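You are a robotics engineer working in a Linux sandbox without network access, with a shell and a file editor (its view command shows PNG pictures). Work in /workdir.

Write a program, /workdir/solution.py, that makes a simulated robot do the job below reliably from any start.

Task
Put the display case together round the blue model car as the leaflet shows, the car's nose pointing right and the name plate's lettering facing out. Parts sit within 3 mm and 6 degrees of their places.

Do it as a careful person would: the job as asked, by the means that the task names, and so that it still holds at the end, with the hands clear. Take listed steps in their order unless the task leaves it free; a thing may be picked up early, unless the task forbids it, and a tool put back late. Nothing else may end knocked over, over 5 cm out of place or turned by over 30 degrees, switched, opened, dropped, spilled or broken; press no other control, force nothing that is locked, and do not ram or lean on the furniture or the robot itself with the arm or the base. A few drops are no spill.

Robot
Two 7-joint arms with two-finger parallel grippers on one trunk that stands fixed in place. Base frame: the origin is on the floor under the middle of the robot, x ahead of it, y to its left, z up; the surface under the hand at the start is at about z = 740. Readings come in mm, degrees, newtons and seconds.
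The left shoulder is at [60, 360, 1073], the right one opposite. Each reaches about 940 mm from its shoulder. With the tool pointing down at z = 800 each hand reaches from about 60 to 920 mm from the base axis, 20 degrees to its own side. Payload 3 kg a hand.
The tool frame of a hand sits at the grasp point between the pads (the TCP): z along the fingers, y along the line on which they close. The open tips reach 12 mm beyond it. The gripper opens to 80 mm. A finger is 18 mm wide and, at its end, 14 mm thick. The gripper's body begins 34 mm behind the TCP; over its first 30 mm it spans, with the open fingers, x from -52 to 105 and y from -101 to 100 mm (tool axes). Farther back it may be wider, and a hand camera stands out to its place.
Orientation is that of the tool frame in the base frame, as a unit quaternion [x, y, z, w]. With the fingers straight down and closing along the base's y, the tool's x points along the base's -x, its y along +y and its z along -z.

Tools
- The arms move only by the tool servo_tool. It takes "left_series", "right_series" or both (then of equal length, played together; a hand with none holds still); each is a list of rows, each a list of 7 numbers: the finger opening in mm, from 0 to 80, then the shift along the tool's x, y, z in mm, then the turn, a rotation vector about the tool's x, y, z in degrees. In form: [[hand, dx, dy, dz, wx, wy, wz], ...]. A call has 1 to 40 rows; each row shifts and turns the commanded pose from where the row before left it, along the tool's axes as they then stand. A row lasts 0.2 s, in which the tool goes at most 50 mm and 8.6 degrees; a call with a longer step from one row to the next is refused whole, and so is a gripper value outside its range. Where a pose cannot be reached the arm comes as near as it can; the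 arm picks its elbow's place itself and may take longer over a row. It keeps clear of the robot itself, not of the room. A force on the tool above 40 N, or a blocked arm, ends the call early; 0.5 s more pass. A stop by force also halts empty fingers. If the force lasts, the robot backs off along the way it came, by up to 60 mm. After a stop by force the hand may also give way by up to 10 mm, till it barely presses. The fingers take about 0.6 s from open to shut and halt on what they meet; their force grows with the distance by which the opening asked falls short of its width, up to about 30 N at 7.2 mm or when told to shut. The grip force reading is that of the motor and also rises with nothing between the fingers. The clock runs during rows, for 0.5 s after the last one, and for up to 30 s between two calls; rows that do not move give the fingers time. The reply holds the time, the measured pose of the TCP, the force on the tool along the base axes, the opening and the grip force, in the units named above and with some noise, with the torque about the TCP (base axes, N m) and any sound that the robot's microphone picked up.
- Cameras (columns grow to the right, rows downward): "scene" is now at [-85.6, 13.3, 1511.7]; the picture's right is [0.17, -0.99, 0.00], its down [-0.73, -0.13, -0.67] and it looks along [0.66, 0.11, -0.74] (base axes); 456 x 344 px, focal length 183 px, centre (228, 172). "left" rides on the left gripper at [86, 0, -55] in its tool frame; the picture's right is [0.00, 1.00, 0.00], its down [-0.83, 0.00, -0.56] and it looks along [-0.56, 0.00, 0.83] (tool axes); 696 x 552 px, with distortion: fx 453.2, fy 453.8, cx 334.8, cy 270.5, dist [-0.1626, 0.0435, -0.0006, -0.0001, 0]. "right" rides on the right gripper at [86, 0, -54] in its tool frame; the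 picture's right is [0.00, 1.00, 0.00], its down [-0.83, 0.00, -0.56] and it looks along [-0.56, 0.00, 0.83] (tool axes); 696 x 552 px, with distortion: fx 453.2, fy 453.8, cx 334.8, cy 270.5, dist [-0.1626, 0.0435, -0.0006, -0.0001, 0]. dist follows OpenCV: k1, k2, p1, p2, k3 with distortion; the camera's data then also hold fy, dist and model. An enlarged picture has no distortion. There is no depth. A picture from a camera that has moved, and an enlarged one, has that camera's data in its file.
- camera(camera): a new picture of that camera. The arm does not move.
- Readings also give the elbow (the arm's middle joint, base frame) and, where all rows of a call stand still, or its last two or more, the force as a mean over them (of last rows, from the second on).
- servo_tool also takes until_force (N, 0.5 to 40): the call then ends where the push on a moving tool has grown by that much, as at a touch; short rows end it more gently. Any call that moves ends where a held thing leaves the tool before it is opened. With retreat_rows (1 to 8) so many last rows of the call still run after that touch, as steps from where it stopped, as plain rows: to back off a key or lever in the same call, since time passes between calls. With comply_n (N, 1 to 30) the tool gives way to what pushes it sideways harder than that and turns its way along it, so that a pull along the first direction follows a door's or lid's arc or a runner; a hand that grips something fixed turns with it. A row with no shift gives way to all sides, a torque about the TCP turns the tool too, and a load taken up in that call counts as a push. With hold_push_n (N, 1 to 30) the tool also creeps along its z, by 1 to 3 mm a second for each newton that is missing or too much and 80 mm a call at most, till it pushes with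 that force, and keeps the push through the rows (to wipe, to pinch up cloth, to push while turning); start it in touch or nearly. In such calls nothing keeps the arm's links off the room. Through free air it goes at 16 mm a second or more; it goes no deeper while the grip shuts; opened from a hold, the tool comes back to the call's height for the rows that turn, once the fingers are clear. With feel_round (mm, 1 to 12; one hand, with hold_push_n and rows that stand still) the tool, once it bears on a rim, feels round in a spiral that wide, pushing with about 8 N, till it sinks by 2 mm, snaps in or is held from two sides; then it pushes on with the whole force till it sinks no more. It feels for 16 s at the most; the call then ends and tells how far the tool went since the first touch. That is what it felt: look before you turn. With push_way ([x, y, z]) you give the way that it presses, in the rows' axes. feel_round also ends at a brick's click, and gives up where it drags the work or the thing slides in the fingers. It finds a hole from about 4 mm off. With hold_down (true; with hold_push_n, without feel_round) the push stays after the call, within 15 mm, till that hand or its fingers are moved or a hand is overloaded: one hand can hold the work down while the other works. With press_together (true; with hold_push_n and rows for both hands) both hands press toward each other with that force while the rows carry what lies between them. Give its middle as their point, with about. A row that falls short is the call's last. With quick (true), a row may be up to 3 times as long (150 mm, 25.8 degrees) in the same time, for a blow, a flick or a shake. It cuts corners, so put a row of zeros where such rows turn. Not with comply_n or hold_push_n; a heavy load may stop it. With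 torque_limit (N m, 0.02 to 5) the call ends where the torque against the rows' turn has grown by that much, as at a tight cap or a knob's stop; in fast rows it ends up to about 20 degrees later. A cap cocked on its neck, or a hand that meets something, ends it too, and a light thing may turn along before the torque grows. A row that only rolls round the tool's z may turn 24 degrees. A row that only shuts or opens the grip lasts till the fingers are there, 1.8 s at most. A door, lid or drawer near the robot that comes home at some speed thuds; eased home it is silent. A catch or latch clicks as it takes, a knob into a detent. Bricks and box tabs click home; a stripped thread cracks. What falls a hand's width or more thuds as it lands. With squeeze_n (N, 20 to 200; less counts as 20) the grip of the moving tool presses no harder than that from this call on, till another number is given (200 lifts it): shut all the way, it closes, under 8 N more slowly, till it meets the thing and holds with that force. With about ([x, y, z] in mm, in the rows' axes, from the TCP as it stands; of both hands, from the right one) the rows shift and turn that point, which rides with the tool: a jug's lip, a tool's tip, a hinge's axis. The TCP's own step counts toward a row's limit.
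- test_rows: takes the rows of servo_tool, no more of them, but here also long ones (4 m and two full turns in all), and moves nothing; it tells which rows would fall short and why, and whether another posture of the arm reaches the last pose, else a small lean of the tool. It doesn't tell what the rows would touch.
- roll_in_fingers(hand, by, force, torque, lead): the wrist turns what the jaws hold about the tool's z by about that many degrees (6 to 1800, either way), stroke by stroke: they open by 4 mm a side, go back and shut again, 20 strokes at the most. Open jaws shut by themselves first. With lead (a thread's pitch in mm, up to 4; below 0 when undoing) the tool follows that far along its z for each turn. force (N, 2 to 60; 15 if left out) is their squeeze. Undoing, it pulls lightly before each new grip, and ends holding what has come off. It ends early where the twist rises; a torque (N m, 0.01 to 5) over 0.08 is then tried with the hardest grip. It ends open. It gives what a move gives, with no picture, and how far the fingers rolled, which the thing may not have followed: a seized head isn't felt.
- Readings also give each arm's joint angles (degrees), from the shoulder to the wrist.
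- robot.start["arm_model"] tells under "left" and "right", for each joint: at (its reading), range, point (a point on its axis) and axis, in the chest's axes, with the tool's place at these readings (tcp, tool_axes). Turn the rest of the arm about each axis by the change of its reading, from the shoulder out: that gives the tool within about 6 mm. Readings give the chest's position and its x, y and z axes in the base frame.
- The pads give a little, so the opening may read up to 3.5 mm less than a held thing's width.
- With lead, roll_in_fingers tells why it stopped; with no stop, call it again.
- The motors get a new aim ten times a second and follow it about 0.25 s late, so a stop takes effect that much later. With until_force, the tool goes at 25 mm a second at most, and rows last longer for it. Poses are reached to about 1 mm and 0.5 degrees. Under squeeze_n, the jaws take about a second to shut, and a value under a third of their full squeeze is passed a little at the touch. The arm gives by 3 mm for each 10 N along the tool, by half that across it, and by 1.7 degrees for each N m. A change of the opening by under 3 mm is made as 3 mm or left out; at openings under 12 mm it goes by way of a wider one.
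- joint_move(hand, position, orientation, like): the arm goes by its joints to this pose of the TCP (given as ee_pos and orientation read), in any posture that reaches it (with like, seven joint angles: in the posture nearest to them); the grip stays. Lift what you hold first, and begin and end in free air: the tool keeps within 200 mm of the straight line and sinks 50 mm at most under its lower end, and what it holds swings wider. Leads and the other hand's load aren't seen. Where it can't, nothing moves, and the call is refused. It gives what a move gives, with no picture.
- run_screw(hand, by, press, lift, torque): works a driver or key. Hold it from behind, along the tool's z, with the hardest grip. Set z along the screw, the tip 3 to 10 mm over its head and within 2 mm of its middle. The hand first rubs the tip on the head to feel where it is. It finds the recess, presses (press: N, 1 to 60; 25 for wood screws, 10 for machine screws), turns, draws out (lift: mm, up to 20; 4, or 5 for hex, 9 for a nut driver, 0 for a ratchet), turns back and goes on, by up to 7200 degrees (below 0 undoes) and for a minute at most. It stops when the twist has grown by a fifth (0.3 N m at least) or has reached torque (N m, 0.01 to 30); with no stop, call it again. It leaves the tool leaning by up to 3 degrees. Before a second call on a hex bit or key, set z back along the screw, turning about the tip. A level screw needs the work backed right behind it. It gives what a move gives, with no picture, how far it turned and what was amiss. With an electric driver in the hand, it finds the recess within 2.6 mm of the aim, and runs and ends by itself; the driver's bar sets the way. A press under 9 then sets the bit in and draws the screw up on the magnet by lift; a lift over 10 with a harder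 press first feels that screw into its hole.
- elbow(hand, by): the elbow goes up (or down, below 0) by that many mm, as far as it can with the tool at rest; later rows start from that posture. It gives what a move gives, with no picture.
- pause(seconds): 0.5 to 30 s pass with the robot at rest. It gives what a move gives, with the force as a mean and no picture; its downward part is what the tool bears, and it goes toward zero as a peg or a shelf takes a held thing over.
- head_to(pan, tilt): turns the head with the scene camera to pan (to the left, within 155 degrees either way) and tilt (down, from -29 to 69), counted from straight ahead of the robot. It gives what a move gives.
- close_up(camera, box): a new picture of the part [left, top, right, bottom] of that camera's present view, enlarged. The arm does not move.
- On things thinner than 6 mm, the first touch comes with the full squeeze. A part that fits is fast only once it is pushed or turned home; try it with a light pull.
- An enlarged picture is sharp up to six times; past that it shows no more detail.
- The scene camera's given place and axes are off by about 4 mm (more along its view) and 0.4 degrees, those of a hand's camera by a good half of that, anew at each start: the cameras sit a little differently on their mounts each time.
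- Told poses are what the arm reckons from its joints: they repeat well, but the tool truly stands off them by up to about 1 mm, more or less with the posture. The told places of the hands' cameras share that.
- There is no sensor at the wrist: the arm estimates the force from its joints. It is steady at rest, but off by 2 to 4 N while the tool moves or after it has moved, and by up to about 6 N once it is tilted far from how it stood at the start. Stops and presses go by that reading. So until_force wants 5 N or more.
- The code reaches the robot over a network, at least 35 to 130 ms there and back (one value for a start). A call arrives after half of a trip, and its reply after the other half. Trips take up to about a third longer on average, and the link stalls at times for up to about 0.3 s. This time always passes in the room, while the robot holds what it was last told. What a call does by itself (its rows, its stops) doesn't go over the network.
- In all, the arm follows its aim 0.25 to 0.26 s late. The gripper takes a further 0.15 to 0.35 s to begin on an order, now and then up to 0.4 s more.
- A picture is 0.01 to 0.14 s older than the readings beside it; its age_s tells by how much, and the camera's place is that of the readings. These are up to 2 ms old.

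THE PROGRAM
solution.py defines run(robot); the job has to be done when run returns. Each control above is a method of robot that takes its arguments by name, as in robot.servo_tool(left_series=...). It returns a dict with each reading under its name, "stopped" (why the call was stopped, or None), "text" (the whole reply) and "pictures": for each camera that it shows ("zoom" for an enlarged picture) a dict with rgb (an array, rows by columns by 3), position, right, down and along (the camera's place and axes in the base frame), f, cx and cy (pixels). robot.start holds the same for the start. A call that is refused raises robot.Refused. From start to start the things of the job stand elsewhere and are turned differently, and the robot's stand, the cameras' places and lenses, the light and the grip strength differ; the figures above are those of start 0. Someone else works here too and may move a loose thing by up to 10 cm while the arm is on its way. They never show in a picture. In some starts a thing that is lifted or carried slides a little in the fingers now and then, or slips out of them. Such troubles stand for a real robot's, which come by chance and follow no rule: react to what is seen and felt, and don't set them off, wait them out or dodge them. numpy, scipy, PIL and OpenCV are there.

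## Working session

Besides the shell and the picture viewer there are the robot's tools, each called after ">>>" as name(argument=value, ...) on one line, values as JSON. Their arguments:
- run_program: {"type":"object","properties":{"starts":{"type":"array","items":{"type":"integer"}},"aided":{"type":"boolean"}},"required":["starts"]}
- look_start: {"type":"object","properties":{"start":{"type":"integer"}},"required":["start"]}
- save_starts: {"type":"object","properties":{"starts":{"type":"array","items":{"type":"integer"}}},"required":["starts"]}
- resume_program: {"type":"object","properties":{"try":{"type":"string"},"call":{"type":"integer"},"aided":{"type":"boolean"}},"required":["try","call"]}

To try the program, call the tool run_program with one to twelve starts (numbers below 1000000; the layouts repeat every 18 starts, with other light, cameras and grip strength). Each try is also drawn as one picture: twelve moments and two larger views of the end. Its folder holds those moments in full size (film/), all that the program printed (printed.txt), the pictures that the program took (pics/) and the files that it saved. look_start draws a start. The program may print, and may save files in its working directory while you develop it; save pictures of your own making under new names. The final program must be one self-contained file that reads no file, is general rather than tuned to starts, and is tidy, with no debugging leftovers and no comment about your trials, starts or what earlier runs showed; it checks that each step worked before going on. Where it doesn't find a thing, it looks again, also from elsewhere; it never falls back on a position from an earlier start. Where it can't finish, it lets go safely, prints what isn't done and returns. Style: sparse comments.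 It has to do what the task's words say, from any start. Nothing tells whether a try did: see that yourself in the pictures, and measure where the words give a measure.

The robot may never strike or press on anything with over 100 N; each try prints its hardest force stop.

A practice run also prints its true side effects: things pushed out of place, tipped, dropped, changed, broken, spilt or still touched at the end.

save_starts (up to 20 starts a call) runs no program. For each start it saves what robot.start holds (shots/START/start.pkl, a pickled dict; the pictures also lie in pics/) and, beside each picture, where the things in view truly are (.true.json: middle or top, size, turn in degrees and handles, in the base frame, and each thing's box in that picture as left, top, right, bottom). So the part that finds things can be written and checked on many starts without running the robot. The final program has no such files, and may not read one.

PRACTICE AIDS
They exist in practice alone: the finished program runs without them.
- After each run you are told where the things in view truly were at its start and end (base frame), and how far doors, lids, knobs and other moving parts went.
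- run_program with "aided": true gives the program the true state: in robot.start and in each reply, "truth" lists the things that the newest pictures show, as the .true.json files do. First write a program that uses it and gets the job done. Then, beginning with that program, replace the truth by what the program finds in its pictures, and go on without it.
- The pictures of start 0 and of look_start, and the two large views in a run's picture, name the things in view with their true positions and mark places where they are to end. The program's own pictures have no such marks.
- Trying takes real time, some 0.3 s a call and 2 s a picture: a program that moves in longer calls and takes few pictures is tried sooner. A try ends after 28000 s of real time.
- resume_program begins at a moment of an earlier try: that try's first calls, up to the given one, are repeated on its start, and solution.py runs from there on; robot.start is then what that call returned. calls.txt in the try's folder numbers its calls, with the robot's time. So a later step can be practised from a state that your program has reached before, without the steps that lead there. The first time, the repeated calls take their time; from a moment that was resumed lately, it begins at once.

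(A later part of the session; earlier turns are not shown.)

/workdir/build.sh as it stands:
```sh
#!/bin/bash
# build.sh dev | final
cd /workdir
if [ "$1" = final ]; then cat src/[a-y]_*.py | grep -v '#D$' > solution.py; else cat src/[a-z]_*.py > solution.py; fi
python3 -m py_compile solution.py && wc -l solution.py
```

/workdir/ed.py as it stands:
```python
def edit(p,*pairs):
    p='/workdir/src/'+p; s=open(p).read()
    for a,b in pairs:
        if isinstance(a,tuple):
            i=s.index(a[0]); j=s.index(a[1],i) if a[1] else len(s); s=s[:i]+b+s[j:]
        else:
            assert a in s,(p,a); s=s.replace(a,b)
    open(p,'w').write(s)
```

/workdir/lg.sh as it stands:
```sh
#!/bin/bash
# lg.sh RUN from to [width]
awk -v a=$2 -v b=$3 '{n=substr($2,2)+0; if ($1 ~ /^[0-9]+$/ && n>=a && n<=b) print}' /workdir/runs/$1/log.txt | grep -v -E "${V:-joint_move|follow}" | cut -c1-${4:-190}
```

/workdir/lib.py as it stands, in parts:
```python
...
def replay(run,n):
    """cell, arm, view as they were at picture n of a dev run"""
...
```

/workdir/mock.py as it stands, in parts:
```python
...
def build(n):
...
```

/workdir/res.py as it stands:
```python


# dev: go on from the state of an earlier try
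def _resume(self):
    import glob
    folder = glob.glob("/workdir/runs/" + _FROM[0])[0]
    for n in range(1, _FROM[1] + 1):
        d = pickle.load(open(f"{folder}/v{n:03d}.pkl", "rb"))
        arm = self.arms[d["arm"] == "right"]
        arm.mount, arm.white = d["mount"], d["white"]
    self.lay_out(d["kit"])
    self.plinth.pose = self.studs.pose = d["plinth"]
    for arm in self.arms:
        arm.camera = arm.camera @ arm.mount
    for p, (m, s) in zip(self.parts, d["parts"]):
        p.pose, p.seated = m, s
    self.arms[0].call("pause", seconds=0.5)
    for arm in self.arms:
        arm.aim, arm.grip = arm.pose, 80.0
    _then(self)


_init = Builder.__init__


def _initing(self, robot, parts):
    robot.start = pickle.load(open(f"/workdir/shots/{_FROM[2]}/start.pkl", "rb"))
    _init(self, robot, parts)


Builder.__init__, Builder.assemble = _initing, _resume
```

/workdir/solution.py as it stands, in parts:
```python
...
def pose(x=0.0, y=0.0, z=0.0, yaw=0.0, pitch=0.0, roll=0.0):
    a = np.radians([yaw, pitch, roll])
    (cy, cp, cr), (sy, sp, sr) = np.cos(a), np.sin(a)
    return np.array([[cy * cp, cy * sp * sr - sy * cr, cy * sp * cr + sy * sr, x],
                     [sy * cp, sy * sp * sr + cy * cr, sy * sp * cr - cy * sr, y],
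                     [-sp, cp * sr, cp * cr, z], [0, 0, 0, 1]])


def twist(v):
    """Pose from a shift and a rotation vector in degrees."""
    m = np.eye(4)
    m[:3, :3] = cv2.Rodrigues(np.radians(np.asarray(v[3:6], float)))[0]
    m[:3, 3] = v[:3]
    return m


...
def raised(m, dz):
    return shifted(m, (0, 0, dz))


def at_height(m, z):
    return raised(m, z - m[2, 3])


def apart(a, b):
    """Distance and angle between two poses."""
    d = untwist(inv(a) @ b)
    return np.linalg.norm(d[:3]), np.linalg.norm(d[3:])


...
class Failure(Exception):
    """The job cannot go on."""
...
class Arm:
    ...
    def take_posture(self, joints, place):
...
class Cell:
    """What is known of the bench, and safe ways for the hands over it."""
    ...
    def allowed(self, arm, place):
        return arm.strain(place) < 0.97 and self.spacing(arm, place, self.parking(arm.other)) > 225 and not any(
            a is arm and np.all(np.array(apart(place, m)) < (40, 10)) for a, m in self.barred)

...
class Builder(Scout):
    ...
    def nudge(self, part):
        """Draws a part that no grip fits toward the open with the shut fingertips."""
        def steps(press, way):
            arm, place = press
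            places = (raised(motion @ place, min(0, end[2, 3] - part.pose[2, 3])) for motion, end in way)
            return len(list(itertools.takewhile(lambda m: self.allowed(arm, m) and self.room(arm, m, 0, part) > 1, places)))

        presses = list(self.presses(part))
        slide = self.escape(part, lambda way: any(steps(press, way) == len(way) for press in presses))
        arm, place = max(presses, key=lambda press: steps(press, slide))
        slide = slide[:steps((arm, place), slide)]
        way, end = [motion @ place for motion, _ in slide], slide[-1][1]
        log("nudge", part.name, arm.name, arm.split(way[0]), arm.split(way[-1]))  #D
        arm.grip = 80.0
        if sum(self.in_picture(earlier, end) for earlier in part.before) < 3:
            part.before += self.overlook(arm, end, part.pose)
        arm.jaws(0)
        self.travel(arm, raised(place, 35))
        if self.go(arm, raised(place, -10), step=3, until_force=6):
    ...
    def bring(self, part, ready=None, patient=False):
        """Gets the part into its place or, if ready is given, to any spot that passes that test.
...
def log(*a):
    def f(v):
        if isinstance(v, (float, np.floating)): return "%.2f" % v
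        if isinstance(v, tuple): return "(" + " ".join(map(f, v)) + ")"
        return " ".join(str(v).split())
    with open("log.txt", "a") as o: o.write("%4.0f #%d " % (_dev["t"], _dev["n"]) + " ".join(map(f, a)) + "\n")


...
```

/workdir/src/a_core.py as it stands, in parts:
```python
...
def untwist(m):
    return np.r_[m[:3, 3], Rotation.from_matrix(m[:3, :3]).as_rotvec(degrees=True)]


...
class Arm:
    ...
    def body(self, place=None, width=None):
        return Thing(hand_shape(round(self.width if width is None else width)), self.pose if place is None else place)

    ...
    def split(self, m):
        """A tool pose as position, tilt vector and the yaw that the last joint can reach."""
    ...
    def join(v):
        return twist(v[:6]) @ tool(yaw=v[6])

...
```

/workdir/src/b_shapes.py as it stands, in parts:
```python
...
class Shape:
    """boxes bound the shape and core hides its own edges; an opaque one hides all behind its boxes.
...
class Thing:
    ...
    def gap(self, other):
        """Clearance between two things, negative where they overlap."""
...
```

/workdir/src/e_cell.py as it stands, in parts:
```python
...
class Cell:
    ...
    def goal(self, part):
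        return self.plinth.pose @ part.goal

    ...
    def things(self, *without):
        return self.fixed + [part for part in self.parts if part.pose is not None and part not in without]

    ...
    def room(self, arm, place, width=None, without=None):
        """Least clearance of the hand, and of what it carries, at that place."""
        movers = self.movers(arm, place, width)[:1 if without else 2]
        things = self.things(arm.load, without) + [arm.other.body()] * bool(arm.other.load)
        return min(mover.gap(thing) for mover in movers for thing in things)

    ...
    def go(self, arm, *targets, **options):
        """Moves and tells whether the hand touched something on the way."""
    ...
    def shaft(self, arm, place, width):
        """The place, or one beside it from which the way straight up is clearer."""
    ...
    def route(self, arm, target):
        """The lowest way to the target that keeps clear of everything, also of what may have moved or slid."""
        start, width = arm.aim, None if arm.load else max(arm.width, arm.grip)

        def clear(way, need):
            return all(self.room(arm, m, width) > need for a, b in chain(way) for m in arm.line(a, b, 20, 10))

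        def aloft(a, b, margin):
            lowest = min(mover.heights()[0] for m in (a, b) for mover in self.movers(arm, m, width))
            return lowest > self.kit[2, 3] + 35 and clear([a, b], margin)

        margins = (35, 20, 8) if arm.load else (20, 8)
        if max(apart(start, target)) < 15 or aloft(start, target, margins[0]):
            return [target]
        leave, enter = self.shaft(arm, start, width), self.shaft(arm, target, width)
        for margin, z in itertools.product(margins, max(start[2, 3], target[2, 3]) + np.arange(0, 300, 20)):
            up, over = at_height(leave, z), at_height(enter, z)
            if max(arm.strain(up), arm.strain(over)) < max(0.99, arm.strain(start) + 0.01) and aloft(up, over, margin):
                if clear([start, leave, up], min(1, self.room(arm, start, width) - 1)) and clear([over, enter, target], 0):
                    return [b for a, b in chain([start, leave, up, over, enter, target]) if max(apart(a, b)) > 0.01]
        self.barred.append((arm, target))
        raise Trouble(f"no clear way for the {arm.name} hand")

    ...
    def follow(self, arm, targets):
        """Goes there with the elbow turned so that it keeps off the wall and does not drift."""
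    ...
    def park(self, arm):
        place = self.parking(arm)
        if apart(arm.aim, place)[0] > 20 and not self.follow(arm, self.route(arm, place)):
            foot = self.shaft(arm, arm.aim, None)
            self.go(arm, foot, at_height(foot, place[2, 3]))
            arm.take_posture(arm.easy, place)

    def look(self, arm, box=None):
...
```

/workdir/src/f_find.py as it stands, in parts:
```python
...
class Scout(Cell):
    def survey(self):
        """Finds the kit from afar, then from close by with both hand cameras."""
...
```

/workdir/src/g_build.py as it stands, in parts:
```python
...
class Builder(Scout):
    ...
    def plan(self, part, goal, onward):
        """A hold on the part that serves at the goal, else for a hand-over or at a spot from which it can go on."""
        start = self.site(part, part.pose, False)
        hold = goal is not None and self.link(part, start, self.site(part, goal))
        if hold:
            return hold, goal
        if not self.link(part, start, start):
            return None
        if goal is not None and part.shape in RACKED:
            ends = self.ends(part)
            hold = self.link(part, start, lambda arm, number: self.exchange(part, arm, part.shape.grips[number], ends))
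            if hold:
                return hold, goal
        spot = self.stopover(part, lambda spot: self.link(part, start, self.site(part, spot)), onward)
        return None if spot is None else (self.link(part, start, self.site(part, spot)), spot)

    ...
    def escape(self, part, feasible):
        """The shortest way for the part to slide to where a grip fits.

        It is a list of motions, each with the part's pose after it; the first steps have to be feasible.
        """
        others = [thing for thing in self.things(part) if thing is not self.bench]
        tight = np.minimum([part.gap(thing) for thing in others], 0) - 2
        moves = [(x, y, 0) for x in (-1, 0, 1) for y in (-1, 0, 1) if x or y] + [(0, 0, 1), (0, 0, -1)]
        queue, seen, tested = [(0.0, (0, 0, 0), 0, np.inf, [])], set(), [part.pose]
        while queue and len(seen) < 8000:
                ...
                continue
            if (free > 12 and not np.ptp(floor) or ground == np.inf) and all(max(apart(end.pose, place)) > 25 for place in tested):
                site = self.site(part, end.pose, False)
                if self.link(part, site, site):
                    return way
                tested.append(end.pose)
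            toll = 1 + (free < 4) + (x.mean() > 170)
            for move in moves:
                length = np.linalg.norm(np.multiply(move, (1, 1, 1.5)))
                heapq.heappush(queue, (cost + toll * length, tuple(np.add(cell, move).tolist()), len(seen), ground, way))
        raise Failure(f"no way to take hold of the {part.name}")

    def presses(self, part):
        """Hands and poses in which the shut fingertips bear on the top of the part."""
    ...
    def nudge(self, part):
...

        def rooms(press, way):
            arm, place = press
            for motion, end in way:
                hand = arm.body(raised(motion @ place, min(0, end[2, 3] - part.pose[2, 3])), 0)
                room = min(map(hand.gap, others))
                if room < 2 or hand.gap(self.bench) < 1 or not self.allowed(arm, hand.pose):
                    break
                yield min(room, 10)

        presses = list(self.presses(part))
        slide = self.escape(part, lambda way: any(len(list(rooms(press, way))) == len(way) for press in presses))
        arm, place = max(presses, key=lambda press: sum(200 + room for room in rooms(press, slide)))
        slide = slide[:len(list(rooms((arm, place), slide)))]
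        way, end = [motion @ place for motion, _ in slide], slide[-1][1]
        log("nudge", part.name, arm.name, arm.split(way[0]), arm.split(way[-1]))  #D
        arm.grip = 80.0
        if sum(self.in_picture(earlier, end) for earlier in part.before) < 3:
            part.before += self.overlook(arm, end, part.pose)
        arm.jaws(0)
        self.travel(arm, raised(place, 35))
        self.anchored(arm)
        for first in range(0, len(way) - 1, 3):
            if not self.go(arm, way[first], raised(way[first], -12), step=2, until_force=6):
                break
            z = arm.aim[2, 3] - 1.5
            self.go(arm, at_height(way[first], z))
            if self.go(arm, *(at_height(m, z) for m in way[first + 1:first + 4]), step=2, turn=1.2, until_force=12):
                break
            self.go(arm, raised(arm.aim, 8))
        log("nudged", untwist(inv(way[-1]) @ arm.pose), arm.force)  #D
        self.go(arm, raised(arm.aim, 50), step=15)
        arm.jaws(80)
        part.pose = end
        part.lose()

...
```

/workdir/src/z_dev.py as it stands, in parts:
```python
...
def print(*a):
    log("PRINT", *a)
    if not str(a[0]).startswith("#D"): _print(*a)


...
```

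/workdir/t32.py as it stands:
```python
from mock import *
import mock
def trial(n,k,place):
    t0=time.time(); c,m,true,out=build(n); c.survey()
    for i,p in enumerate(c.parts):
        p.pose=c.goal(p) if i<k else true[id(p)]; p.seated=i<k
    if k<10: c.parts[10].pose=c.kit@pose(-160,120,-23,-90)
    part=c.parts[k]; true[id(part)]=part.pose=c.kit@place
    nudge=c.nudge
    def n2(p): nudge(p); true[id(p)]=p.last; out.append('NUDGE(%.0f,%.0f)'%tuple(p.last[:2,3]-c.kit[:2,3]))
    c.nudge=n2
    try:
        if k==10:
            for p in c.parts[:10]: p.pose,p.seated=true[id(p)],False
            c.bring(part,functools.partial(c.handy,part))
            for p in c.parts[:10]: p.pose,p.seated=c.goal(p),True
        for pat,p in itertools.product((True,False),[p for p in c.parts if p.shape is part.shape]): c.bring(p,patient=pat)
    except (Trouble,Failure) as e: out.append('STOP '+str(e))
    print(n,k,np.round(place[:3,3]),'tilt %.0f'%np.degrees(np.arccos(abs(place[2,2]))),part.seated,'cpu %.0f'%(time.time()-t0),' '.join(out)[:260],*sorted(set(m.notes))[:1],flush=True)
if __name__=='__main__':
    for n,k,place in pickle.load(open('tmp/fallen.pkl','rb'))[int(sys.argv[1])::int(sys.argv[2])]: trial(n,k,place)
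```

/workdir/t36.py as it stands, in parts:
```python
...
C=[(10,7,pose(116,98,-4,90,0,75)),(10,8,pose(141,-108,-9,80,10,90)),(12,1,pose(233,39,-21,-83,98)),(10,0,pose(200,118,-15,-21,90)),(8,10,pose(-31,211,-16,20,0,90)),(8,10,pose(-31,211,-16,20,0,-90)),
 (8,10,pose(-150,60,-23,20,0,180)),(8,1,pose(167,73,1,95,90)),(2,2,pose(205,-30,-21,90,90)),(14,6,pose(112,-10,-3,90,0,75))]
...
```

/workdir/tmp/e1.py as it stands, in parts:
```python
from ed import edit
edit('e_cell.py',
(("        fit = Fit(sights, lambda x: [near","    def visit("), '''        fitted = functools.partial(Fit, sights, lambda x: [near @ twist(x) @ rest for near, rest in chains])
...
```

```bash
cd /workdir; cat > tmp/e3.py <<'EOF'
from ed import edit
edit('e_cell.py',
('''        for margin, z in itertools.product(margins, max(start[2, 3], target[2, 3]) + np.arange(0, 300, 20)):
''','''        low, high = sorted((start[2, 3], target[2, 3]))
        for margin, z in itertools.product(margins, np.r_[high:high + 300:20, high - 20:low:-20]):
'''),
('''        if apart(arm.aim, place)[0] > 20 and not self.follow(arm, self.route(arm, place)):
            foot = self.shaft(arm, arm.aim, None)
            self.go(arm, foot, at_height(foot, place[2, 3]))
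            arm.take_posture(arm.easy, place)
''','''        try:
            way = apart(arm.aim, place)[0] > 20 and self.route(arm, place)
        except Trouble:
            way = None
        if way is None or way and not self.follow(arm, way):
            foot = self.shaft(arm, arm.aim, None)
            self.go(arm, foot, at_height(foot, place[2, 3]), step=5, until_force=20)
            arm.take_posture(arm.easy, place)
'''))
EOF
python tmp/e3.py; cat > tmp/then.py <<'EOF'
_FROM = ("040_start9", 82, 9)
def _then(self):
    part = next(p for p in self.parts if p.pose is None)
    part.pose = self.kit @ twist([4.08,-147.09,-15,-61.93,79.68,-79.67])
    self.bring(part)
    raise Failure("end")
EOF
./build.sh dev; cat res.py tmp/then.py >> solution.py
```

```text
1960 solution.py
```

>>> resume_program(try="040_start9", call=308, aided=true)

```text
start 9: the program ran to its end; ended at 954 s after 234 calls; force stops 0; side effects: none; picture: runs/041_start9/film.png
truly, at the start (base frame, mm): slotted corner post middle [615.0, 105.0, 793.0], turned -90.0 degrees; slotted corner post middle [615.0, 55.0, 793.0], turned -90.0 degrees; slotted corner post middle [615.0, 5.0, 793.0], turned -90.0 degrees; slotted corner post middle [615.0, -45.0, 793.0], turned -90.0 degrees; blue model car middle [462.0, -364.0, 769.0], turned 114.0 degrees; long clear pane middle [490.0, -160.0, 784.0], turned 0.0 degrees; long clear pane middle [490.0, -200.0, 784.0], turned 0.0 degrees; short clear pane middle [602.0, 200.0, 784.0], turned 0.0 degrees; short clear pane middle [602.0, 160.0, 784.0], turned 0.0 degrees; clear case lid middle [460.0, 349.0, 764.0], turned 5.0 degrees; name plate middle [393.0, 193.0, 759.0], turned -142.0 degrees; display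 case leaflet middle [816.0, 142.0, 873.0], turned -83.0 degrees; case plinth middle [457.0, 15.0, 765.0], turned -90.0 degrees; display case project board middle [510.0, 5.0, 754.0], turned -90.0 degrees
truly, at the end (base frame, mm): slotted corner post middle [521.0, 125.0, 797.0], turned 0.0 degrees; slotted corner post middle [413.0, 125.0, 797.0], turned 0.0 degrees; slotted corner post middle [413.0, -95.0, 797.0], turned 0.0 degrees; slotted corner post middle [521.0, -95.0, 797.0], turned -90.0 degrees; blue model car middle [462.0, -364.0, 769.0], turned 114.0 degrees; long clear pane middle [490.0, -159.0, 784.0], turned 0.0 degrees; long clear pane middle [490.0, -200.0, 784.0], turned 0.0 degrees; short clear pane middle [602.0, 200.0, 784.0], turned 0.0 degrees; short clear pane middle [602.0, 160.0, 784.0], turned 0.0 degrees; clear case lid middle [460.0, 350.0, 764.0], turned 5.0 degrees; name plate middle [298.0, 137.0, 749.0], turned -90.0 degrees; folded blue t-shirt middle [610.0, 703.0, 771.0], turned -89.0 degrees; folded blue t-shirt middle [613.0, 707.0, 750.0], turned -91.0 degrees
Stopped: end
Not done: car, long pane, long pane, short pane, short pane, lid, name plate
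```

```bash
cd /workdir; V="joint_move|follow|anchor|recognise|hover" ./lg.sh 041_start9 0 200 | cut -c1-180
```

```text
 468 #0 nudge corner post right [ 442.96 -135.27 778.44 -15. -0. -0. 60. ] [ 480.46 -139.82 778.44 -14.49 -3.88 -0. 75. ]
 500 #4 nudged [ 9.95 34.69 -4.04 -0.33 0.07 -0. ] [3.1 0.7 1.7]
 518 #7 trace corner post 0.39 [ 3.74 -146.98 -15.98 61.12 -81. -78.12]
 534 #9 FOUND corner post [ 5. -147. -15.] tilt 90 true 90 err [-0.4 0.4 -0.5]
 534 #9 nudge corner post right [ 443.58 -134.99 778.34 -15. -0. -0. 60. ] [ 481.07 -139.54 778.34 -14.49 -3.88 -0. 75. ]
 564 #10 nudged [ 5.36 19.4 -2.24 0.04 -0.05 0.22] [ 1. -0.4 2.3]
 581 #13 trace corner post 0.25 [ 20.66 -153.88 -6.07 -15.58 103.45 -34.16]
 599 #15 FOUND corner post [ 16. -152. -15.] tilt 90 true 90 err [-0.7 -0. -0.4]
 599 #15 nudge corner post right [ 457.37 -131.15 778.3 0. -15. 0. 90. ] [ 409.37 -131.15 778.3 0. -15. 0. 90. ]
 632 #16 nudged [ 0.31 -1.84 -6.71 0.39 0.01 0.11] [ 1.2 -0.2 -0.8]
 651 #19 trace corner post 0.58 [ -30.3 -153.49 -14.27 -16.21 93.95 -45.74]
 667 #21 FOUND corner post [ -29. -150. -15.] tilt 90 true 90 err [-0.5 0.8 -0.5]
 667 #21 nudge corner post right [ 409.45 -131.71 781.05 -21.21 -21.21 -0. 90. ] [ 277.16 -136.51 781.05 -15. -25.98 -0. 105. ]
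 708 #25 nudged [ 22.28 -105.42 49.88 0.73 0.21 0.58] [ 1.1 0.7 -2.2]
 724 #28 trace corner post 0.51 [ -41.51 -154.28 -12.29 112.39 15.78 97. ]
 744 #30 FOUND corner post [ -43. -150. -15.] tilt 90 true 90 err [ 0.2 -0.1 -0.4]
 744 #30 nudge corner post right [ 395.9 -132.7 781.2 -21.21 -21.21 -0. 90. ] [ 287.91 -137.52 781.2 -15. -25.98 -0. 105. ]
 787 #31 nudged [ 4.01 -37.75 30.73 -0.11 0.06 0.24] [1.1 0.3 1. ]
 803 #34 trace corner post 0.43 [ -50.06 -147.74 -12.41 -96.65 -22.96 92.32]
 817 #36 FOUND corner post [ -54. -144. -15.] tilt 90 true 90 err [-0.2 0.1 -0.4]
 817 #36 nudge corner post right [ 387.61 -129.61 778.81 -10.61 -10.61 -0. 90. ] [ 279.61 -129.61 778.81 -10.61 -10.61 -0. 90. ]
 849 #37 nudged [ -3.25 -33.34 17.24 0.05 0.21 -0.08] [-1.3 0.7 0.8]
 866 #40 trace corner post 0.57 [ -79.19 -138.87 -9.08 41.48 80.51 43.87]
 880 #42 FOUND corner post [ -83. -140. -15.] tilt 90 true 90 err [-0.1 0.8 -0.3]
 880 #42 plan corner post left 1.15 2.95 [ 346.91 -123.18 766.18 -1.18 -29.97 -0. -2.26] [-18.63 0. 21.73 0. -60. 0. ]
 907 #46 pick corner post left 116 [0.78] [-0.1 -0.07 0.14 -0.01 0.04 0.06]
 909 #47 pick corner post left 234 [0.78 0.82] [-0.12 0.01 0.18 -0.04 0.03 -0.03]
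 913 #47 grip 13.30 [-0.1 -0.73 -0.34 -0.01 -0.2 -0.06]
 930 #49 inspect corner post 274 [0.65 0.6 ] [ 0.64 -1.03 -0.12 -0.03 0.36 -0.12] [ 0.15 -0.24 0.2 ] 
 934 #51 inspect corner post 280 [0.63 0.54] [-0.02 0.43 0.38 -0.3 -0.12 0.07] [ 0.16 -0.39 0.48] 
 939 #51 down True -0.29 [-0.3 0.05 -0.29 0.14 0.09 0.17] [2.5 0.7 1.4]
 944 #52 check 100 0.79 [ 0.09 0.28 0.06 -0.17 -0.21 -0.01] 0.30
 944 #52 PRINT Stopped: end
 954 #52 PRINT Not done: car, long pane, long pane, short pane, short pane, lid, name plate
 954 #52 END elbow -426.00 cpu 96.46
```

```bash
cd /workdir; cat > tmp/then.py <<'EOF'
_FROM = ("040_start9", 82, 9)
_go = Cell.go
def _going(self, arm, *t, **o):
    r = _go(self, arm, *t, **o)
    if o.get("step") == 2 or not o and len(t) == 1 and arm.width < 3: log("go", r, o.get("until_force"), arm.pose[:3, 3], arm.force, (t[-1] - arm.pose)[:3, 3])
    return r
Cell.go = _going
def _then(self):
    part = next(p for p in self.parts if p.pose is None)
    part.pose = self.kit @ twist([4.08,-147.09,-15,-61.93,79.68,-79.67])
    self.bring(part)
    raise Failure("end")
EOF
sed -i 's/step=2, turn=1.2, until_force=12/step=2, turn=1.2, until_force=18/' src/g_build.py; ./build.sh dev; cat res.py tmp/then.py >> solution.py
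```

```text
1960 solution.py
```

>>> resume_program(try="040_start9", call=308, aided=true)

```text
start 9: the program ran to its end; ended at 1098 s after 314 calls; force stops 0; side effects: none; picture: runs/042_start9/film.png
truly, at the start (base frame, mm): slotted corner post middle [615.0, 105.0, 793.0], turned -90.0 degrees; slotted corner post middle [615.0, 55.0, 793.0], turned -90.0 degrees; slotted corner post middle [615.0, 5.0, 793.0], turned -90.0 degrees; slotted corner post middle [615.0, -45.0, 793.0], turned -90.0 degrees; blue model car middle [462.0, -364.0, 769.0], turned 114.0 degrees; long clear pane middle [490.0, -160.0, 784.0], turned 0.0 degrees; long clear pane middle [490.0, -200.0, 784.0], turned 0.0 degrees; short clear pane middle [602.0, 200.0, 784.0], turned 0.0 degrees; short clear pane middle [602.0, 160.0, 784.0], turned 0.0 degrees; clear case lid middle [460.0, 349.0, 764.0], turned 5.0 degrees; name plate middle [393.0, 193.0, 759.0], turned -142.0 degrees; display case leaflet middle [816.0, 142.0, 873.0], turned -83.0 degrees; case plinth middle [457.0, 15.0, 765.0], turned -90.0 degrees; display case project board middle [510.0, 5.0, 754.0], turned -90.0 degrees
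truly, at the end (base frame, mm): slotted corner post middle [521.0, 125.0, 797.0], turned 0.0 degrees; slotted corner post middle [413.0, 125.0, 797.0], turned 0.0 degrees; slotted corner post middle [413.0, -95.0, 797.0], turned 179.0 degrees; slotted corner post middle [521.0, -95.0, 797.0], turned -90.0 degrees; blue model car middle [462.0, -364.0, 769.0], turned 114.0 degrees; long clear pane middle [490.0, -160.0, 784.0], turned 0.0 degrees; long clear pane middle [490.0, -200.0, 784.0], turned 0.0 degrees; short clear pane middle [602.0, 200.0, 784.0], turned 0.0 degrees; short clear pane middle [602.0, 160.0, 784.0], turned 0.0 degrees; clear case lid middle [460.0, 350.0, 764.0], turned 5.0 degrees; name plate middle [298.0, 137.0, 749.0], turned -90.0 degrees; folded blue t-shirt middle [610.0, 703.0, 771.0], turned -89.0 degrees; folded blue t-shirt middle [613.0, 707.0, 750.0], turned -91.0 degrees
Stopped: end
Not done: car, long pane, long pane, short pane, short pane, lid, name plate
```

```bash
cd /workdir; V="joint_move|follow|anchor|recognise|hover|trace|pick|inspect" ./lg.sh 042_start9 0 200 | cut -c1-150 | head -70
```

```text
 468 #0 nudge corner post right [ 442.96 -135.27 778.44 -15. -0. -0. 60. ] [ 480.46 -139.82 778.44 -14.49 -3.88 -0. 75. ]
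 495 #4 go True 6 [ 443.22 -134.82 779.35] [-0.4 0.7 -1. ] [ -0.26 -0.46 -12.9 ]
 496 #4 go False None [ 443.32 -134.72 779.25] [-1.2 1. 4.1] [-0.36 -0.56 -1.4 ]
 502 #4 go True 18 [ 461.62 -140.11 777.33] [ 1.9 1.7 -1.9] [6.84 0.28 0.52]
 502 #4 nudged [ 5.03 18.19 -0.11 0.25 0.01 0.4 ] [ 1.9 1.7 -1.9]
 535 #9 FOUND corner post [ 15. -146. -15.] tilt 90 true 90 err [ 0.1 0.3 -0.4]
 535 #9 nudge corner post left [ 454.28 -133.18 778.41 -15. 0. 0. -120. ] [ 491.52 -137.69 778.41 -14.49 -3.88 -0. -105. ]
 562 #10 go True 6 [ 454.99 -132.91 779.08] [2.1 1.3 1.3] [ -0.71 -0.27 -12.67]
 563 #10 go False None [ 454.49 -132.91 778.98] [2.5 0.8 1.2] [-0.21 -0.27 -1.4 ]
 570 #10 go False 18 [ 477.6 -138.36 779.05] [-3.4 1.8 5.7] [ 1.93 0.67 -1.47]
 570 #10 go False None [ 479.21 -137.34 785.34] [-0.3 1.9 0. ] [-0.36 -0.58 0.75]
 572 #10 go True 6 [ 479.5 -137.66 779.14] [ 0.1 -0.6 0.2] [ 0.03 -0.04 -12.73]
 573 #10 go False None [ 479.5 -137.66 779.04] [-1.2 -0.3 4.4] [ 0.03 -0.04 -1.4 ]
 575 #10 go False 18 [ 490.1 -138.33 779.02] [-2. -1.2 2.1] [ 1.43 0.64 -1.38]
 576 #10 go False None [ 491.71 -137.32 784.32] [ 0.4 -0.1 -1. ] [-0.68 -0.6 1.81]
 576 #10 nudged [-0.92 0.85 -5.79 -0.06 0.11 -0.3 ] [ 0.4 -0.1 -1. ]
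 614 #15 FOUND corner post [ 28. -147. -15.] tilt 90 true 90 err [ 0.2 -0.2 -0.4]
 614 #15 nudge corner post right [ 467.38 -134.84 778.43 -15. -0. -0. 60. ] [ 444.67 -139.36 778.43 -14.49 -3.88 -0. 75. ]
 631 #16 go True 6 [ 467.47 -134.4 779.17] [ 0.8 1.5 -0.3] [ -0.09 -0.44 -12.74]
 632 #16 go False None [ 467.47 -134.4 779.07] [-0.5 0. 5.3] [-0.09 -0.44 -1.4 ]
 638 #16 go False 18 [ 445.56 -139.37 776.18] [ 0.8 1.3 -0.9] [-0.89 0.01 1.49]
 639 #16 go False None [ 445.66 -139.46 783.68] [ 0.1 0.5 -0.8] [-0.68 0.1 1.47]
 639 #16 nudged [ 1.01 -1.66 -4.98 0.04 -0.16 0.19] [ 0.1 0.5 -0.8]
 673 #21 FOUND corner post [ 19. -150. -15.] tilt 90 true 90 err [ 0.1 -0.1 -0.4]
 673 #21 nudge corner post right [ 458.52 -132.53 780.45 -30. -0. -0. 60. ] [ 278.46 -137.16 780.45 -28.98 -7.76 -0. 75. ]
 708 #25 go True 6 [ 459.01 -132.44 781.25] [ 1.3 1.7 -0.9] [ -0.49 -0.1 -12.8 ]
 709 #25 go False None [ 458.71 -132.24 781.15] [2.7 0.7 1.8] [-0.19 -0.3 -1.4 ]
 716 #25 go False 18 [ 434.5 -137.52 779.75] [1.3 1. 0.1] [-0.04 0.36 -0. ]
 717 #25 go False None [ 434.5 -137.32 787.85] [1.6 1. 0.6] [-0.03 0.04 -0.1 ]
 720 #25 go False 6 [ 434.5 -136.42 768.95] [0.7 1.4 1.7] [-0.04 -0.73 -0.5 ]
 720 #25 nudged [ -50.68 -145. 29.8 -0.04 -0.13 -0.33] [0.7 1.4 1.7]
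 751 #30 FOUND corner post [ 6. -144. -15.] tilt 90 true 90 err [-0.3 0.8 -0.6]
 751 #30 nudge corner post right [ 444.65 -132.81 778.26 -15. -0. -0. 60. ] [ 482.2 -137.37 778.26 -14.49 -3.88 -0. 75. ]
 767 #31 go True 6 [ 445.05 -133.31 778.81] [ 1.3 1.9 -0.7] [ -0.39 0.49 -12.55]
 768 #31 go False None [ 444.85 -133.01 778.61] [3.2 1.9 1.9] [-0.19 0.19 -1.3 ]
 774 #31 go False 18 [ 468.14 -136.66 778.75] [-4.9 2.2 6.4] [ 2.06 -0.71 -1.44]
 775 #31 go False None [ 470.13 -137.35 784.96] [ 1. -0.2 -0.9] [-0.65 0.23 0.86]
 777 #31 go True 6 [ 470.24 -137.46 779.16] [ 0.4 1.5 -0.5] [ -0.04 0.09 -12.9 ]
 778 #31 go False None [ 470.24 -137.46 779.06] [-1.1 -0.4 2.7] [-0.04 0.09 -1.4 ]
 780 #31 go False 18 [ 480.94 -136.58 778.68] [-3.8 -0.2 5.3] [ 1.26 -0.78 -1.02]
 780 #31 go False None [ 482.53 -136.88 784.98] [ 1.3 0.8 -0.5] [-0.77 -0.21 1.04]
 780 #31 nudged [ 0.96 -1.07 -6.59 0.16 0.01 0.39] [ 1.3 0.8 -0.5]
 812 #36 FOUND corner post [ 37. -149. -15.] tilt 90 true 90 err [-0.3 -0.3 -0.5]
 812 #36 nudge corner post right [ 493.69 -134.29 775.23 0. -0. 0. 90. ] [ 409.69 -134.29 775.23 0. -0. 0. 90. ]
 828 #37 go True 6 [ 493.77 -135.07 776.91] [-0.4 1. 0.6] [ -0.08 0.78 -13.68]
 829 #37 go False None [ 493.97 -134.77 776.71] [-0.7 -0.9 5.4] [-0.28 0.48 -1.3 ]
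 834 #37 go False 18 [ 458.87 -133.99 776.58] [4. 1.7 0.8] [-1.18 -0.3 -1.16]
 835 #37 go False None [ 457.78 -133.89 781.88] [ 1.2 0.6 -1.7] [ 0.32 -0.29 1.94]
 836 #37 go True 6 [ 458.07 -134.39 776.88] [0.1 0.5 0. ] [ -0.38 0.1 -13.65]
 837 #37 go False None [ 457.57 -134.49 776.68] [ 2.4 -1.1 2.8] [ 0.12 0.2 -1.3 ]
 841 #37 go False 18 [ 422.27 -133.82 776.74] [4. 1.2 2.4] [-0.58 -0.47 -1.36]
 842 #37 go False None [ 420.68 -134.22 782.04] [ 0.2 -0.3 -1. ] [1.21 0.09 1.81]
 844 #37 go True 6 [ 421.87 -134.12 776.94] [ 1.2 0.1 -1.5] [ -0.18 -0.17 -13.71]
 845 #37 go False None [ 421.77 -134.12 776.84] [-0.1 -1.2 1. ] [-0.08 -0.17 -1.4 ]
 847 #37 go False 18 [ 410.87 -134.72 776.76] [2.1 0.2 3.6] [-1.18 0.43 -1.32]
 848 #37 go False None [ 409.38 -135.03 782.06] [ 0.1 -0.1 -1.6] [0.72 0.58 1.84]
 848 #37 nudged [ 0.74 0.31 -6.83 0.38 -0. -0.12] [ 0.1 -0.1 -1.6]
 880 #42 FOUND corner post [ -44. -148. -15.] tilt 90 true 90 err [ 0.4 -0.1 -0.6]
 880 #42 nudge corner post right [ 395.22 -129.89 781. -21.21 -21.21 -0. 90. ] [ 287. -134.69 781. -15. -25.98 -0. 105. ]
 904 #43 go True 6 [ 395.26 -129.21 782.13] [2.3 0.5 0.1] [ -0.04 -0.68 -13.13]
 905 #43 go False None [ 395.36 -129.41 782.03] [2. 2. 3.1] [-0.14 -0.48 -1.4 ]
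 912 #43 go False 18 [ 370.46 -133.91 779.47] [1.7 0.7 0.3] [ 0.54 -0.79 1.16]
 913 #43 go False None [ 370.57 -133.9 786.97] [1.4 0.4 0.2] [ 0.24 -0.51 1.26]
 915 #43 go True 6 [ 370.66 -133.81 776.07] [ 1.9 -0.3 0.6] [ 0.34 -0.89 -7.07]
 916 #43 go False None [ 370.56 -134.51 775.87] [1.2 0.5 6. ] [ 0.44 -0.18 -1.3 ]
 920 #43 go False 18 [ 334.65 -134.61 774.52] [ 0.3 0.7 -0.2] [ 0.34 -0.09 0.05]
 921 #43 go False None [ 334.57 -134.61 782.42] [ 1. 0.8 -0.9] [ 0.31 -0.06 0.13]
 923 #43 go False 6 [ 334.45 -135.01 769.12] [2.1 0.4 1.5] [ 0.55 0.32 -0.12]
 923 #43 nudged [ 4.48 -37.64 30.91 0.25 0.09 -0.22] [2.1 0.4 1.5]
 953 #48 FOUND corner post [ -55. -142. -15.] tilt 90 true 90 err [-0.1 -0.1 -0.2]
```

```bash
cd /workdir; cat > tmp/t.py <<'EOF'
from lib import *
c,arm=replay('042_start9',4)
for v in ([443.3,-134.7,779.2,-15,0,0,60],[452.6,-141.2,779.9,-14.5,-3.9,0,75],[461.6,-140.1,777.3,-14.5,-3.9,0,75],[445.56,-139.37,776.18,-14.5,-3.9,0,75]):
    h=arm.body(arm.join(np.array(v,float)),0); out=[]
    for t in c.things():
        if h.gap(t)<6:
            g=[Thing(Shape([b]),h.pose).gap(t) for b in h.shape.boxes]
            out.append((getattr(t,'name',c.fixed.index(t) if t in c.fixed else 0),round(min(g),1),int(np.argmin(g))))
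    print(v[:3],out)
print(c.kit[:3,3])
EOF
python tmp/t.py
```

```text
[443.3, -134.7, 779.2] [('corner post', np.float64(0.2), 8), ('long pane', np.float64(3.0), 0)]
[452.6, -141.2, 779.9] [('corner post', np.float64(0.8), 8), ('long pane', np.float64(2.3), 5)]
[461.6, -140.1, 777.3] [('corner post', np.float64(-1.7), 8), ('long pane', np.float64(1.1), 0)]
[445.56, -139.37, 776.18] [(3, np.float64(3.1), 8), ('corner post', np.float64(-2.5), 8), ('long pane', np.float64(0.5), 0)]
[457.01  15.22 771.62]
```

```bash
cd /workdir; cat > tmp/e4.py <<'EOF'
from ed import edit
edit('g_build.py',
(("        def rooms(press, way):","        way, end = [motion @ place"), '''        def steps(press, way):
            arm, place = press
            hands = (arm.body(raised(motion @ place, min(0, end[2, 3] - part.pose[2, 3])), 0) for motion, end in way)
            return len(list(itertools.takewhile(lambda hand: self.allowed(arm, hand.pose) and hand.gap(self.bench) > 1
                                                and min(map(hand.gap, others)) > margin, hands)))

        presses = list(self.presses(part))
        for margin in (4, 1.5):
            slide = self.escape(part, lambda way: any(steps(press, way) == len(way) for press in presses))
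            if slide:
                break
        else:
            raise Failure(f"no way to take hold of the {part.name}")
        arm, place = max(presses, key=lambda press: steps(press, slide))
        slide = slide[:steps((arm, place), slide)]
'''),
('''        raise Failure(f"no way to take hold of the {part.name}")

    def presses''','''        return None

    def presses'''),
('''"""The shortest way for the part to slide to where a grip fits.''','''"""The shortest way for the part to slide to where a grip fits, or None.'''),
("np.multiply(move, (1, 1, 1.5))","np.multiply(move, (1, 1, 4))"),
("z = arm.aim[2, 3] - 1.5","z = arm.aim[2, 3] - 2.8"),
("step=2, turn=1.2, until_force=18","step=2, turn=1.2, until_force=20"),
)
EOF
python tmp/e4.py; cat t36.py | head -40; ./build.sh dev; cat res.py tmp/then.py >> solution.py
```

```text
from t32 import *
C=[(10,7,pose(116,98,-4,90,0,75)),(10,8,pose(141,-108,-9,80,10,90)),(12,1,pose(233,39,-21,-83,98)),(10,0,pose(200,118,-15,-21,90)),(8,10,pose(-31,211,-16,20,0,90)),(8,10,pose(-31,211,-16,20,0,-90)),
 (8,10,pose(-150,60,-23,20,0,180)),(8,1,pose(167,73,1,95,90)),(2,2,pose(205,-30,-21,90,90)),(14,6,pose(112,-10,-3,90,0,75))]
F=pickle.load(open('tmp/fallen.pkl','rb')); C+=[F[i] for i in (4,6,8,9,12)]+pickle.load(open('tmp/behind.pkl','rb'))[:3]
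if __name__=='__main__':
  for i in map(int,sys.argv[1:]): print(i,end=': '); trial(*C[i])
1962 solution.py
```

>>> resume_program(try="040_start9", call=308, aided=true)

```text
start 9: the program ran to its end; ended at 622 s after 90 calls; force stops 0; side effects: none; picture: runs/043_start9/film.png
truly, at the start (base frame, mm): slotted corner post middle [615.0, 105.0, 793.0], turned -90.0 degrees; slotted corner post middle [615.0, 55.0, 793.0], turned -90.0 degrees; slotted corner post middle [615.0, 5.0, 793.0], turned -90.0 degrees; slotted corner post middle [615.0, -45.0, 793.0], turned -90.0 degrees; blue model car middle [462.0, -364.0, 769.0], turned 114.0 degrees; long clear pane middle [490.0, -160.0, 784.0], turned 0.0 degrees; long clear pane middle [490.0, -200.0, 784.0], turned 0.0 degrees; short clear pane middle [602.0, 200.0, 784.0], turned 0.0 degrees; short clear pane middle [602.0, 160.0, 784.0], turned 0.0 degrees; clear case lid middle [460.0, 349.0, 764.0], turned 5.0 degrees; name plate middle [393.0, 193.0, 759.0], turned -142.0 degrees; display case leaflet middle [816.0, 142.0, 873.0], turned -83.0 degrees; case plinth middle [457.0, 15.0, 765.0], turned -90.0 degrees; display case project board middle [510.0, 5.0, 754.0], turned -90.0 degrees
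truly, at the end (base frame, mm): slotted corner post middle [521.0, 125.0, 797.0], turned 0.0 degrees; slotted corner post middle [413.0, 125.0, 797.0], turned 0.0 degrees; slotted corner post middle [413.0, -95.0, 797.0], turned 90.0 degrees; slotted corner post middle [521.0, -95.0, 797.0], turned -90.0 degrees; blue model car middle [462.0, -364.0, 769.0], turned 114.0 degrees; long clear pane middle [490.0, -159.0, 784.0], turned 0.0 degrees; long clear pane middle [490.0, -200.0, 784.0], turned 0.0 degrees; short clear pane middle [602.0, 200.0, 784.0], turned 0.0 degrees; short clear pane middle [602.0, 160.0, 784.0], turned 0.0 degrees; clear case lid middle [460.0, 350.0, 764.0], turned 5.0 degrees; name plate middle [298.0, 137.0, 749.0], turned -90.0 degrees; folded blue t-shirt middle [610.0, 703.0, 771.0], turned -89.0 degrees; folded blue t-shirt middle [613.0, 707.0, 750.0], turned -91.0 degrees
Stopped: end
Not done: car, long pane, long pane, short pane, short pane, lid, name plate
```

```bash
cd /workdir; V="joint_move|follow|anchor|recognise|hover|trace|pick|inspect" ./lg.sh 043_start9 0 200 | cut -c1-150 | head -40; (timeout 550 python t36.py 0 1 2 3 4 5 6 7 8 > tmp/a.txt 2>&1 & timeout 550 python t36.py 9 10 11 12 13 14 15 16 17 > tmp/b.txt 2>&1; wait); cut -c1-200 tmp/a.txt tmp/b.txt
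```

```text
 468 #0 nudge corner post right [ 460.99 -131.87 775.37 0. -0. 0. 90. ] [ 376.99 -131.87 775.37 0. -0. 0. 90. ]
 494 #4 go True 6 [ 460.34 -131.1 774.73] [0.3 0.7 0. ] [ 0.65 -0.77 -11.36]
 494 #4 go False None [ 460.44 -131.1 774.63] [-3.9 1.6 7.1] [ 0.55 -0.77 -2.7 ]
 499 #4 go False 20 [ 428.34 -131.61 774.58] [5.6 0.8 8.2] [-3.35 -0.26 -2.65]
 500 #4 go False None [ 425.43 -132. 778.98] [ 1. 0.7 -0.4] [2.91 0.39 3.6 ]
 501 #4 go True 6 [ 424.93 -132.2 774.78] [ 0. -0.1 2.1] [ 0.06 0.33 -11.41]
 502 #4 go False None [ 425.03 -132.1 774.68] [-0.8 -0.5 6.7] [-0.04 0.23 -2.7 ]
 506 #4 go False 20 [ 391.53 -131.8 774.63] [ 5.6 -0.2 4.5] [-2.54 -0.07 -2.65]
 507 #4 go False None [ 388.43 -131.69 778.32] [ 0.4 0.1 -1.8] [ 3.11 -0.11 4.3 ]
 509 #4 go True 6 [ 389.53 -131.79 775.02] [-1.3 0.6 -1.8] [ -0.54 -0.08 -11.65]
 510 #4 go False None [ 389.53 -131.59 774.72] [-3.3 -1.4 6.1] [-0.54 -0.28 -2.5 ]
 512 #4 go False 20 [ 379.64 -131.46 774.51] [5.2 0.1 6.9] [-2.65 -0.41 -2.29]
 512 #4 go False None [ 376.83 -132.55 779.2 ] [ 0.3 0.5 -0.7] [2.81 1.09 3.3 ]
 512 #4 nudged [ 0.68 0.16 -3.83 0.01 0.04 0.01] [ 0.3 0.5 -0.7]
 547 #9 FOUND corner post [ -75. -149. -15.] tilt 90 true 90 err [-0.1 -0.3 -0.7]
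 547 #9 plan corner post left 1.36 3.45 [ 355.78 -126.67 765.82 -3.7 -14.52 -0. -14.31] [-23.62 0. 16.16 0. -75. 0. ]
 570 #14 grip 13.30 [-0.66 -0.03 -0.09 0.17 -0.05 -0.07]
 597 #18 down True 0.10 [-0.01 0.41 0.1 -0.2 0.12 -0.14] [-0.5 -0.7 1.5]
 602 #19 check 96 0.88 [-0.22 -0.02 0.58 0.06 -0.09 0.02] 0.62
 602 #19 PRINT Stopped: end
 621 #19 PRINT Not done: car, long pane, long pane, short pane, short pane, lid, name plate
 621 #19 END elbow -406.00 cpu 16.94
0: 10 7 [116.  98.  -4.] tilt 75 True cpu 6 pane:L0 NUDGE(116,134) pane:L-90/15(c4.0 w68) HANDOVER c1.5
1: 10 8 [ 141. -108.   -9.] tilt 90 True cpu 3 pane:R80/15(c5.7 w68) HANDOVER c0.7
2: 12 1 [233.  39. -21.] tilt 82 True cpu 52 post:R90 post:L0/22 NUDGE(233,123) NUDGE(245,159) NUDGE(245,219) NUDGE(233,291) post:L-68/15(c5.3 w14)
3: 10 0 [200. 118. -15.] tilt 90 True cpu 56 post:L-90 post:L-90/22 post:L0/22 NUDGE(212,-14) NUDGE(212,-98) NUDGE(188,-134) NUDGE(152,-122) NUDGE(116,-98) NUDGE(116,-62) post:R-81/12(c6.2 w14) HANDOV
4: 8 10 [-31. 211. -16.] tilt 90 True cpu 40 NUDGE(-43,187) plate:R-70/23e(c3.6 w76) via(-160,160,120) plate:L-150/23e(c4.1 w76)
5: 8 10 [-31. 211. -16.] tilt 90 True cpu 11 NUDGE(-43,187) plate:L-70/15e(c4.1 w76) via(-160,80,-90) plate:L-0/30e(c4.1 w76) left test short [ 339.   95.  906.    0.  -75.    0. -180.]
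6: 8 10 [-150.   60.  -23.] tilt 0 True cpu 265 plate:R20 via(-160,80,90) plate:R180/38e(c3.6 w76) via(-160,80,-90) plate:R180e(c4.1 w76) via(-160,80,-90) plate:L-0/30e(c4.1 w76)
7: 8 1 [167.  73.   1.] tilt 90 True cpu 5 post:L-85(c3.9 w14) HANDOVER c0.0 post:R90 post:L0/22
8: 2 2 [205. -30. -21.] tilt 90 False cpu 1 post:L0/22 STOP no way to take hold of the corner post
9: 14 6 [112. -10.  -3.] tilt 75 True cpu 7 NUDGE(112,-70) pane:R90/25(c7.7 w68) HANDOVER c0.0
10: 2 0 [121.  84.  -3.] tilt 77 True cpu 15 post:L0/22 post:L0/30 post:L0/22 NUDGE(121,12) post:L-38/15(c5.8 w14) via(-160,0,-153) post:L-90/15(c3.4 w14)
11: 2 2 [ 133. -124.  -15.] tilt 90 True cpu 21 post:L0/22 NUDGE(97,-148) NUDGE(-35,-148) NUDGE(-155,-148) post:L-177/45(c2.4 w14)
12: 3 5 [ 61. -54.  24.] tilt 52 True cpu 4 pane:R45/26(c9.9 w65) HANDOVER c1.2 pane:R-0
13: 3 6 [-122.  -15.  -17.] tilt 78 True cpu 12 NUDGE(-158,-63) pane:L-89(c7.0 w68) HANDOVER c1.7
14: 7 0 [174. 125. -14.] tilt 89 False cpu 4 post:L-90 post:L-90 post:L-0 STOP no way to take hold of the corner post
15: 12 3 [233.  39. -21.] tilt 82 True cpu 1 post:R28/23(c2.9 w14)
16: 10 3 [200. 118. -16.] tilt 90 False cpu 1 STOP no way to take hold of the corner post
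17: 2 3 [205. -30. -15.] tilt 90 True cpu 4 NUDGE(205,30) post:L-170/30(c2.9 w14) HANDOVER c2.4
```

```bash
cd /workdir; sed -i 's/for margin in (4, 1.5):/for margin in (4, 1):/' src/g_build.py; cat t32.py | head -60; timeout 300 python t36.py 8 14 16 2>&1 | cut -c1-220
```

```text
from mock import *
import mock
def trial(n,k,place):
    t0=time.time(); c,m,true,out=build(n); c.survey()
    for i,p in enumerate(c.parts):
        p.pose=c.goal(p) if i<k else true[id(p)]; p.seated=i<k
    if k<10: c.parts[10].pose=c.kit@pose(-160,120,-23,-90)
    part=c.parts[k]; true[id(part)]=part.pose=c.kit@place
    nudge=c.nudge
    def n2(p): nudge(p); true[id(p)]=p.last; out.append('NUDGE(%.0f,%.0f)'%tuple(p.last[:2,3]-c.kit[:2,3]))
    c.nudge=n2
    try:
        if k==10:
            for p in c.parts[:10]: p.pose,p.seated=true[id(p)],False
            c.bring(part,functools.partial(c.handy,part))
            for p in c.parts[:10]: p.pose,p.seated=c.goal(p),True
        for pat,p in itertools.product((True,False),[p for p in c.parts if p.shape is part.shape]): c.bring(p,patient=pat)
    except (Trouble,Failure) as e: out.append('STOP '+str(e))
    print(n,k,np.round(place[:3,3]),'tilt %.0f'%np.degrees(np.arccos(abs(place[2,2]))),part.seated,'cpu %.0f'%(time.time()-t0),' '.join(out)[:260],*sorted(set(m.notes))[:1],flush=True)
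if __name__=='__main__':
    for n,k,place in pickle.load(open('tmp/fallen.pkl','rb'))[int(sys.argv[1])::int(sys.argv[2])]: trial(n,k,place)
8: 2 2 [205. -30. -21.] tilt 90 False cpu 1 post:L0/22 STOP no way to take hold of the corner post
14: 7 0 [174. 125. -14.] tilt 89 True cpu 15 post:L-90 post:L-90 post:L-0 NUDGE(210,125) post:L-0(c3.7 w14) HANDOVER c1.0
16: 10 3 [200. 118. -16.] tilt 90 False cpu 1 STOP no way to take hold of the corner post
```

```bash
cd /workdir; cat > tmp/t.py <<'EOF'
from t36 import *
for i in (8,16):
    n,k,place=C[i]
    c,m,true,out=build(n); c.survey()
    for j,p in enumerate(c.parts):
        p.pose=c.goal(p) if j<k or j==3 and i==8 else true[id(p)]
    part=c.parts[k]; part.pose=c.kit@place
    P=list(c.presses(part))
    print(i,c.kit[:3,3],untwist(inv(c.kit)@c.leaflet.pose),len(P),[(getattr(t,'name',c.fixed.index(t) if t in c.fixed else 0),round(part.gap(t),1)) for t in c.things(part) if part.gap(t)<15])
    for a,p in P[:5]: print(a.name,a.split(p),c.room(a,p,0,part))
EOF
python tmp/t.py
```

```text
8 [657. 115. 772.] [254.    0.  -32.    0.   26.6   0. ] 10 [(0, np.float64(3.0))]
left [857.13 101.14 773.69 -21.21 -21.21  -0.   -30.  ] 6.7906414167368325
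left [867.63 103.84 774.86  -0.   -30.    -0.    30.  ] 6.1232397785689265
left [869.21 111.53 775.77   0.   -30.     0.    60.  ] 6.123239778568937
left [ 867.63  118.36  774.86   -0.    -30.     -0.   -210.  ] 6.123239778568932
left [ 862.93  111.1   772.14   -0.    -30.     -0.   -180.  ] 11.535254134469369
16 [607.  65. 772.] [254.    0.  -32.    0.   26.6   0. ] 6 [(0, np.float64(-1.0)), (3, np.float64(3.7)), (5, np.float64(13.3)), ('short pane', np.float64(8.9))]
left [837.64 166.11 778.34 -10.61 -10.61  -0.     0.  ] 5.726903002591769
left [816.26 182.64 777.8   -0.   -15.    -0.   -90.  ] 3.9765745057831055
left [836.81 176.56 776.57  -0.   -15.    -0.     0.  ] 2.3232843032424952
left [812.86 191.25 778.05  10.61 -10.61   0.   -60.  ] 2.4629768799666145
left [814.16 184.99 780.66  21.21 -21.21   0.   -90.  ] 3.56905009217817
```

```bash
cd /workdir; cat >> tmp/t.py <<'EOF'
    calls=[]
    def feas(way):
        def steps(press,way):
            arm,place=press
            hands=[arm.body(raised(motion@place,min(0,end[2,3]-part.pose[2,3])),0) for motion,end in way]
            return [(c.allowed(arm,h.pose),round(h.gap(c.bench),1),round(min(h.gap(t) for t in c.things(part) if t is not c.bench),1)) for h in hands]
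        r=[steps(p,way) for p in P]; ok=any(all(a and b>1 and g>1 for a,b,g in s) for s in r)
        calls.append((len(way),(way[-1][1]-part.pose)[:3,3].round(),ok)); return ok
    w=c.escape(part,feas); print(w and len(w),len(calls),calls[:12])
EOF
python tmp/t.py | grep -v "^left" | cut -c1-900
```

```text
8 [657. 115. 772.] [254.    0.  -32.    0.   26.6   0. ] 10 [(0, np.float64(3.0))]
None 5 [(2, array([  0., -12.,  -4.]), False), (2, array([ 0., 12., -4.]), False), (2, array([12.,  0., -4.]), False), (2, array([ 12., -12.,  -4.]), False), (2, array([12., 12., -4.]), False)]
16 [607.  65. 772.] [254.    0.  -32.    0.   26.6   0. ] 6 [(0, np.float64(-1.0)), (3, np.float64(3.7)), (5, np.float64(13.3)), ('short pane', np.float64(8.9))]
None 3 [(2, array([-12.,   0.,   1.]), True), (2, array([12.,  0.,  1.]), False), (3, array([-24.,   0.,   1.]), False)]
```

```bash
cd /workdir; ./build.sh dev; timeout 400 python mock.py 0 2 9 2>&1 | cut -c1-200
```

```text
1962 solution.py
0 [507. 115.] cpu 16 sim 571 elbow 168 True plate:L-0 via(-160,80,-90) post:L-90 post:L-90 post:L-90 post:L0 car:R180 pane:L0 pane:R0 pane:L-0 pane:L0 lid:L-48 plate:R-0/23e(c4.1 w76)
2 [657. 115.] cpu 14 sim 624 elbow 162 True plate:L81e(c3.6 w76) via(-160,160,-90) post:L0/22 post:L0/22 post:L0/30 post:L0/22 car:R67/13 pane:L0 pane:R0/8 pane:L-0/22 pane:L0/15 lid:L80 plate:L0/30e(
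9 [457.  15.] cpu 18 sim 579 elbow 174 True plate:R38 via(-160,120,-90) post:L-90 post:L-90 post:R90 post:R0 car:R-66/5 pane:R-0 pane:R0 pane:L0 pane:L-0 lid:L-85/5 plate:R-0/23e(c4.1 w76)
```

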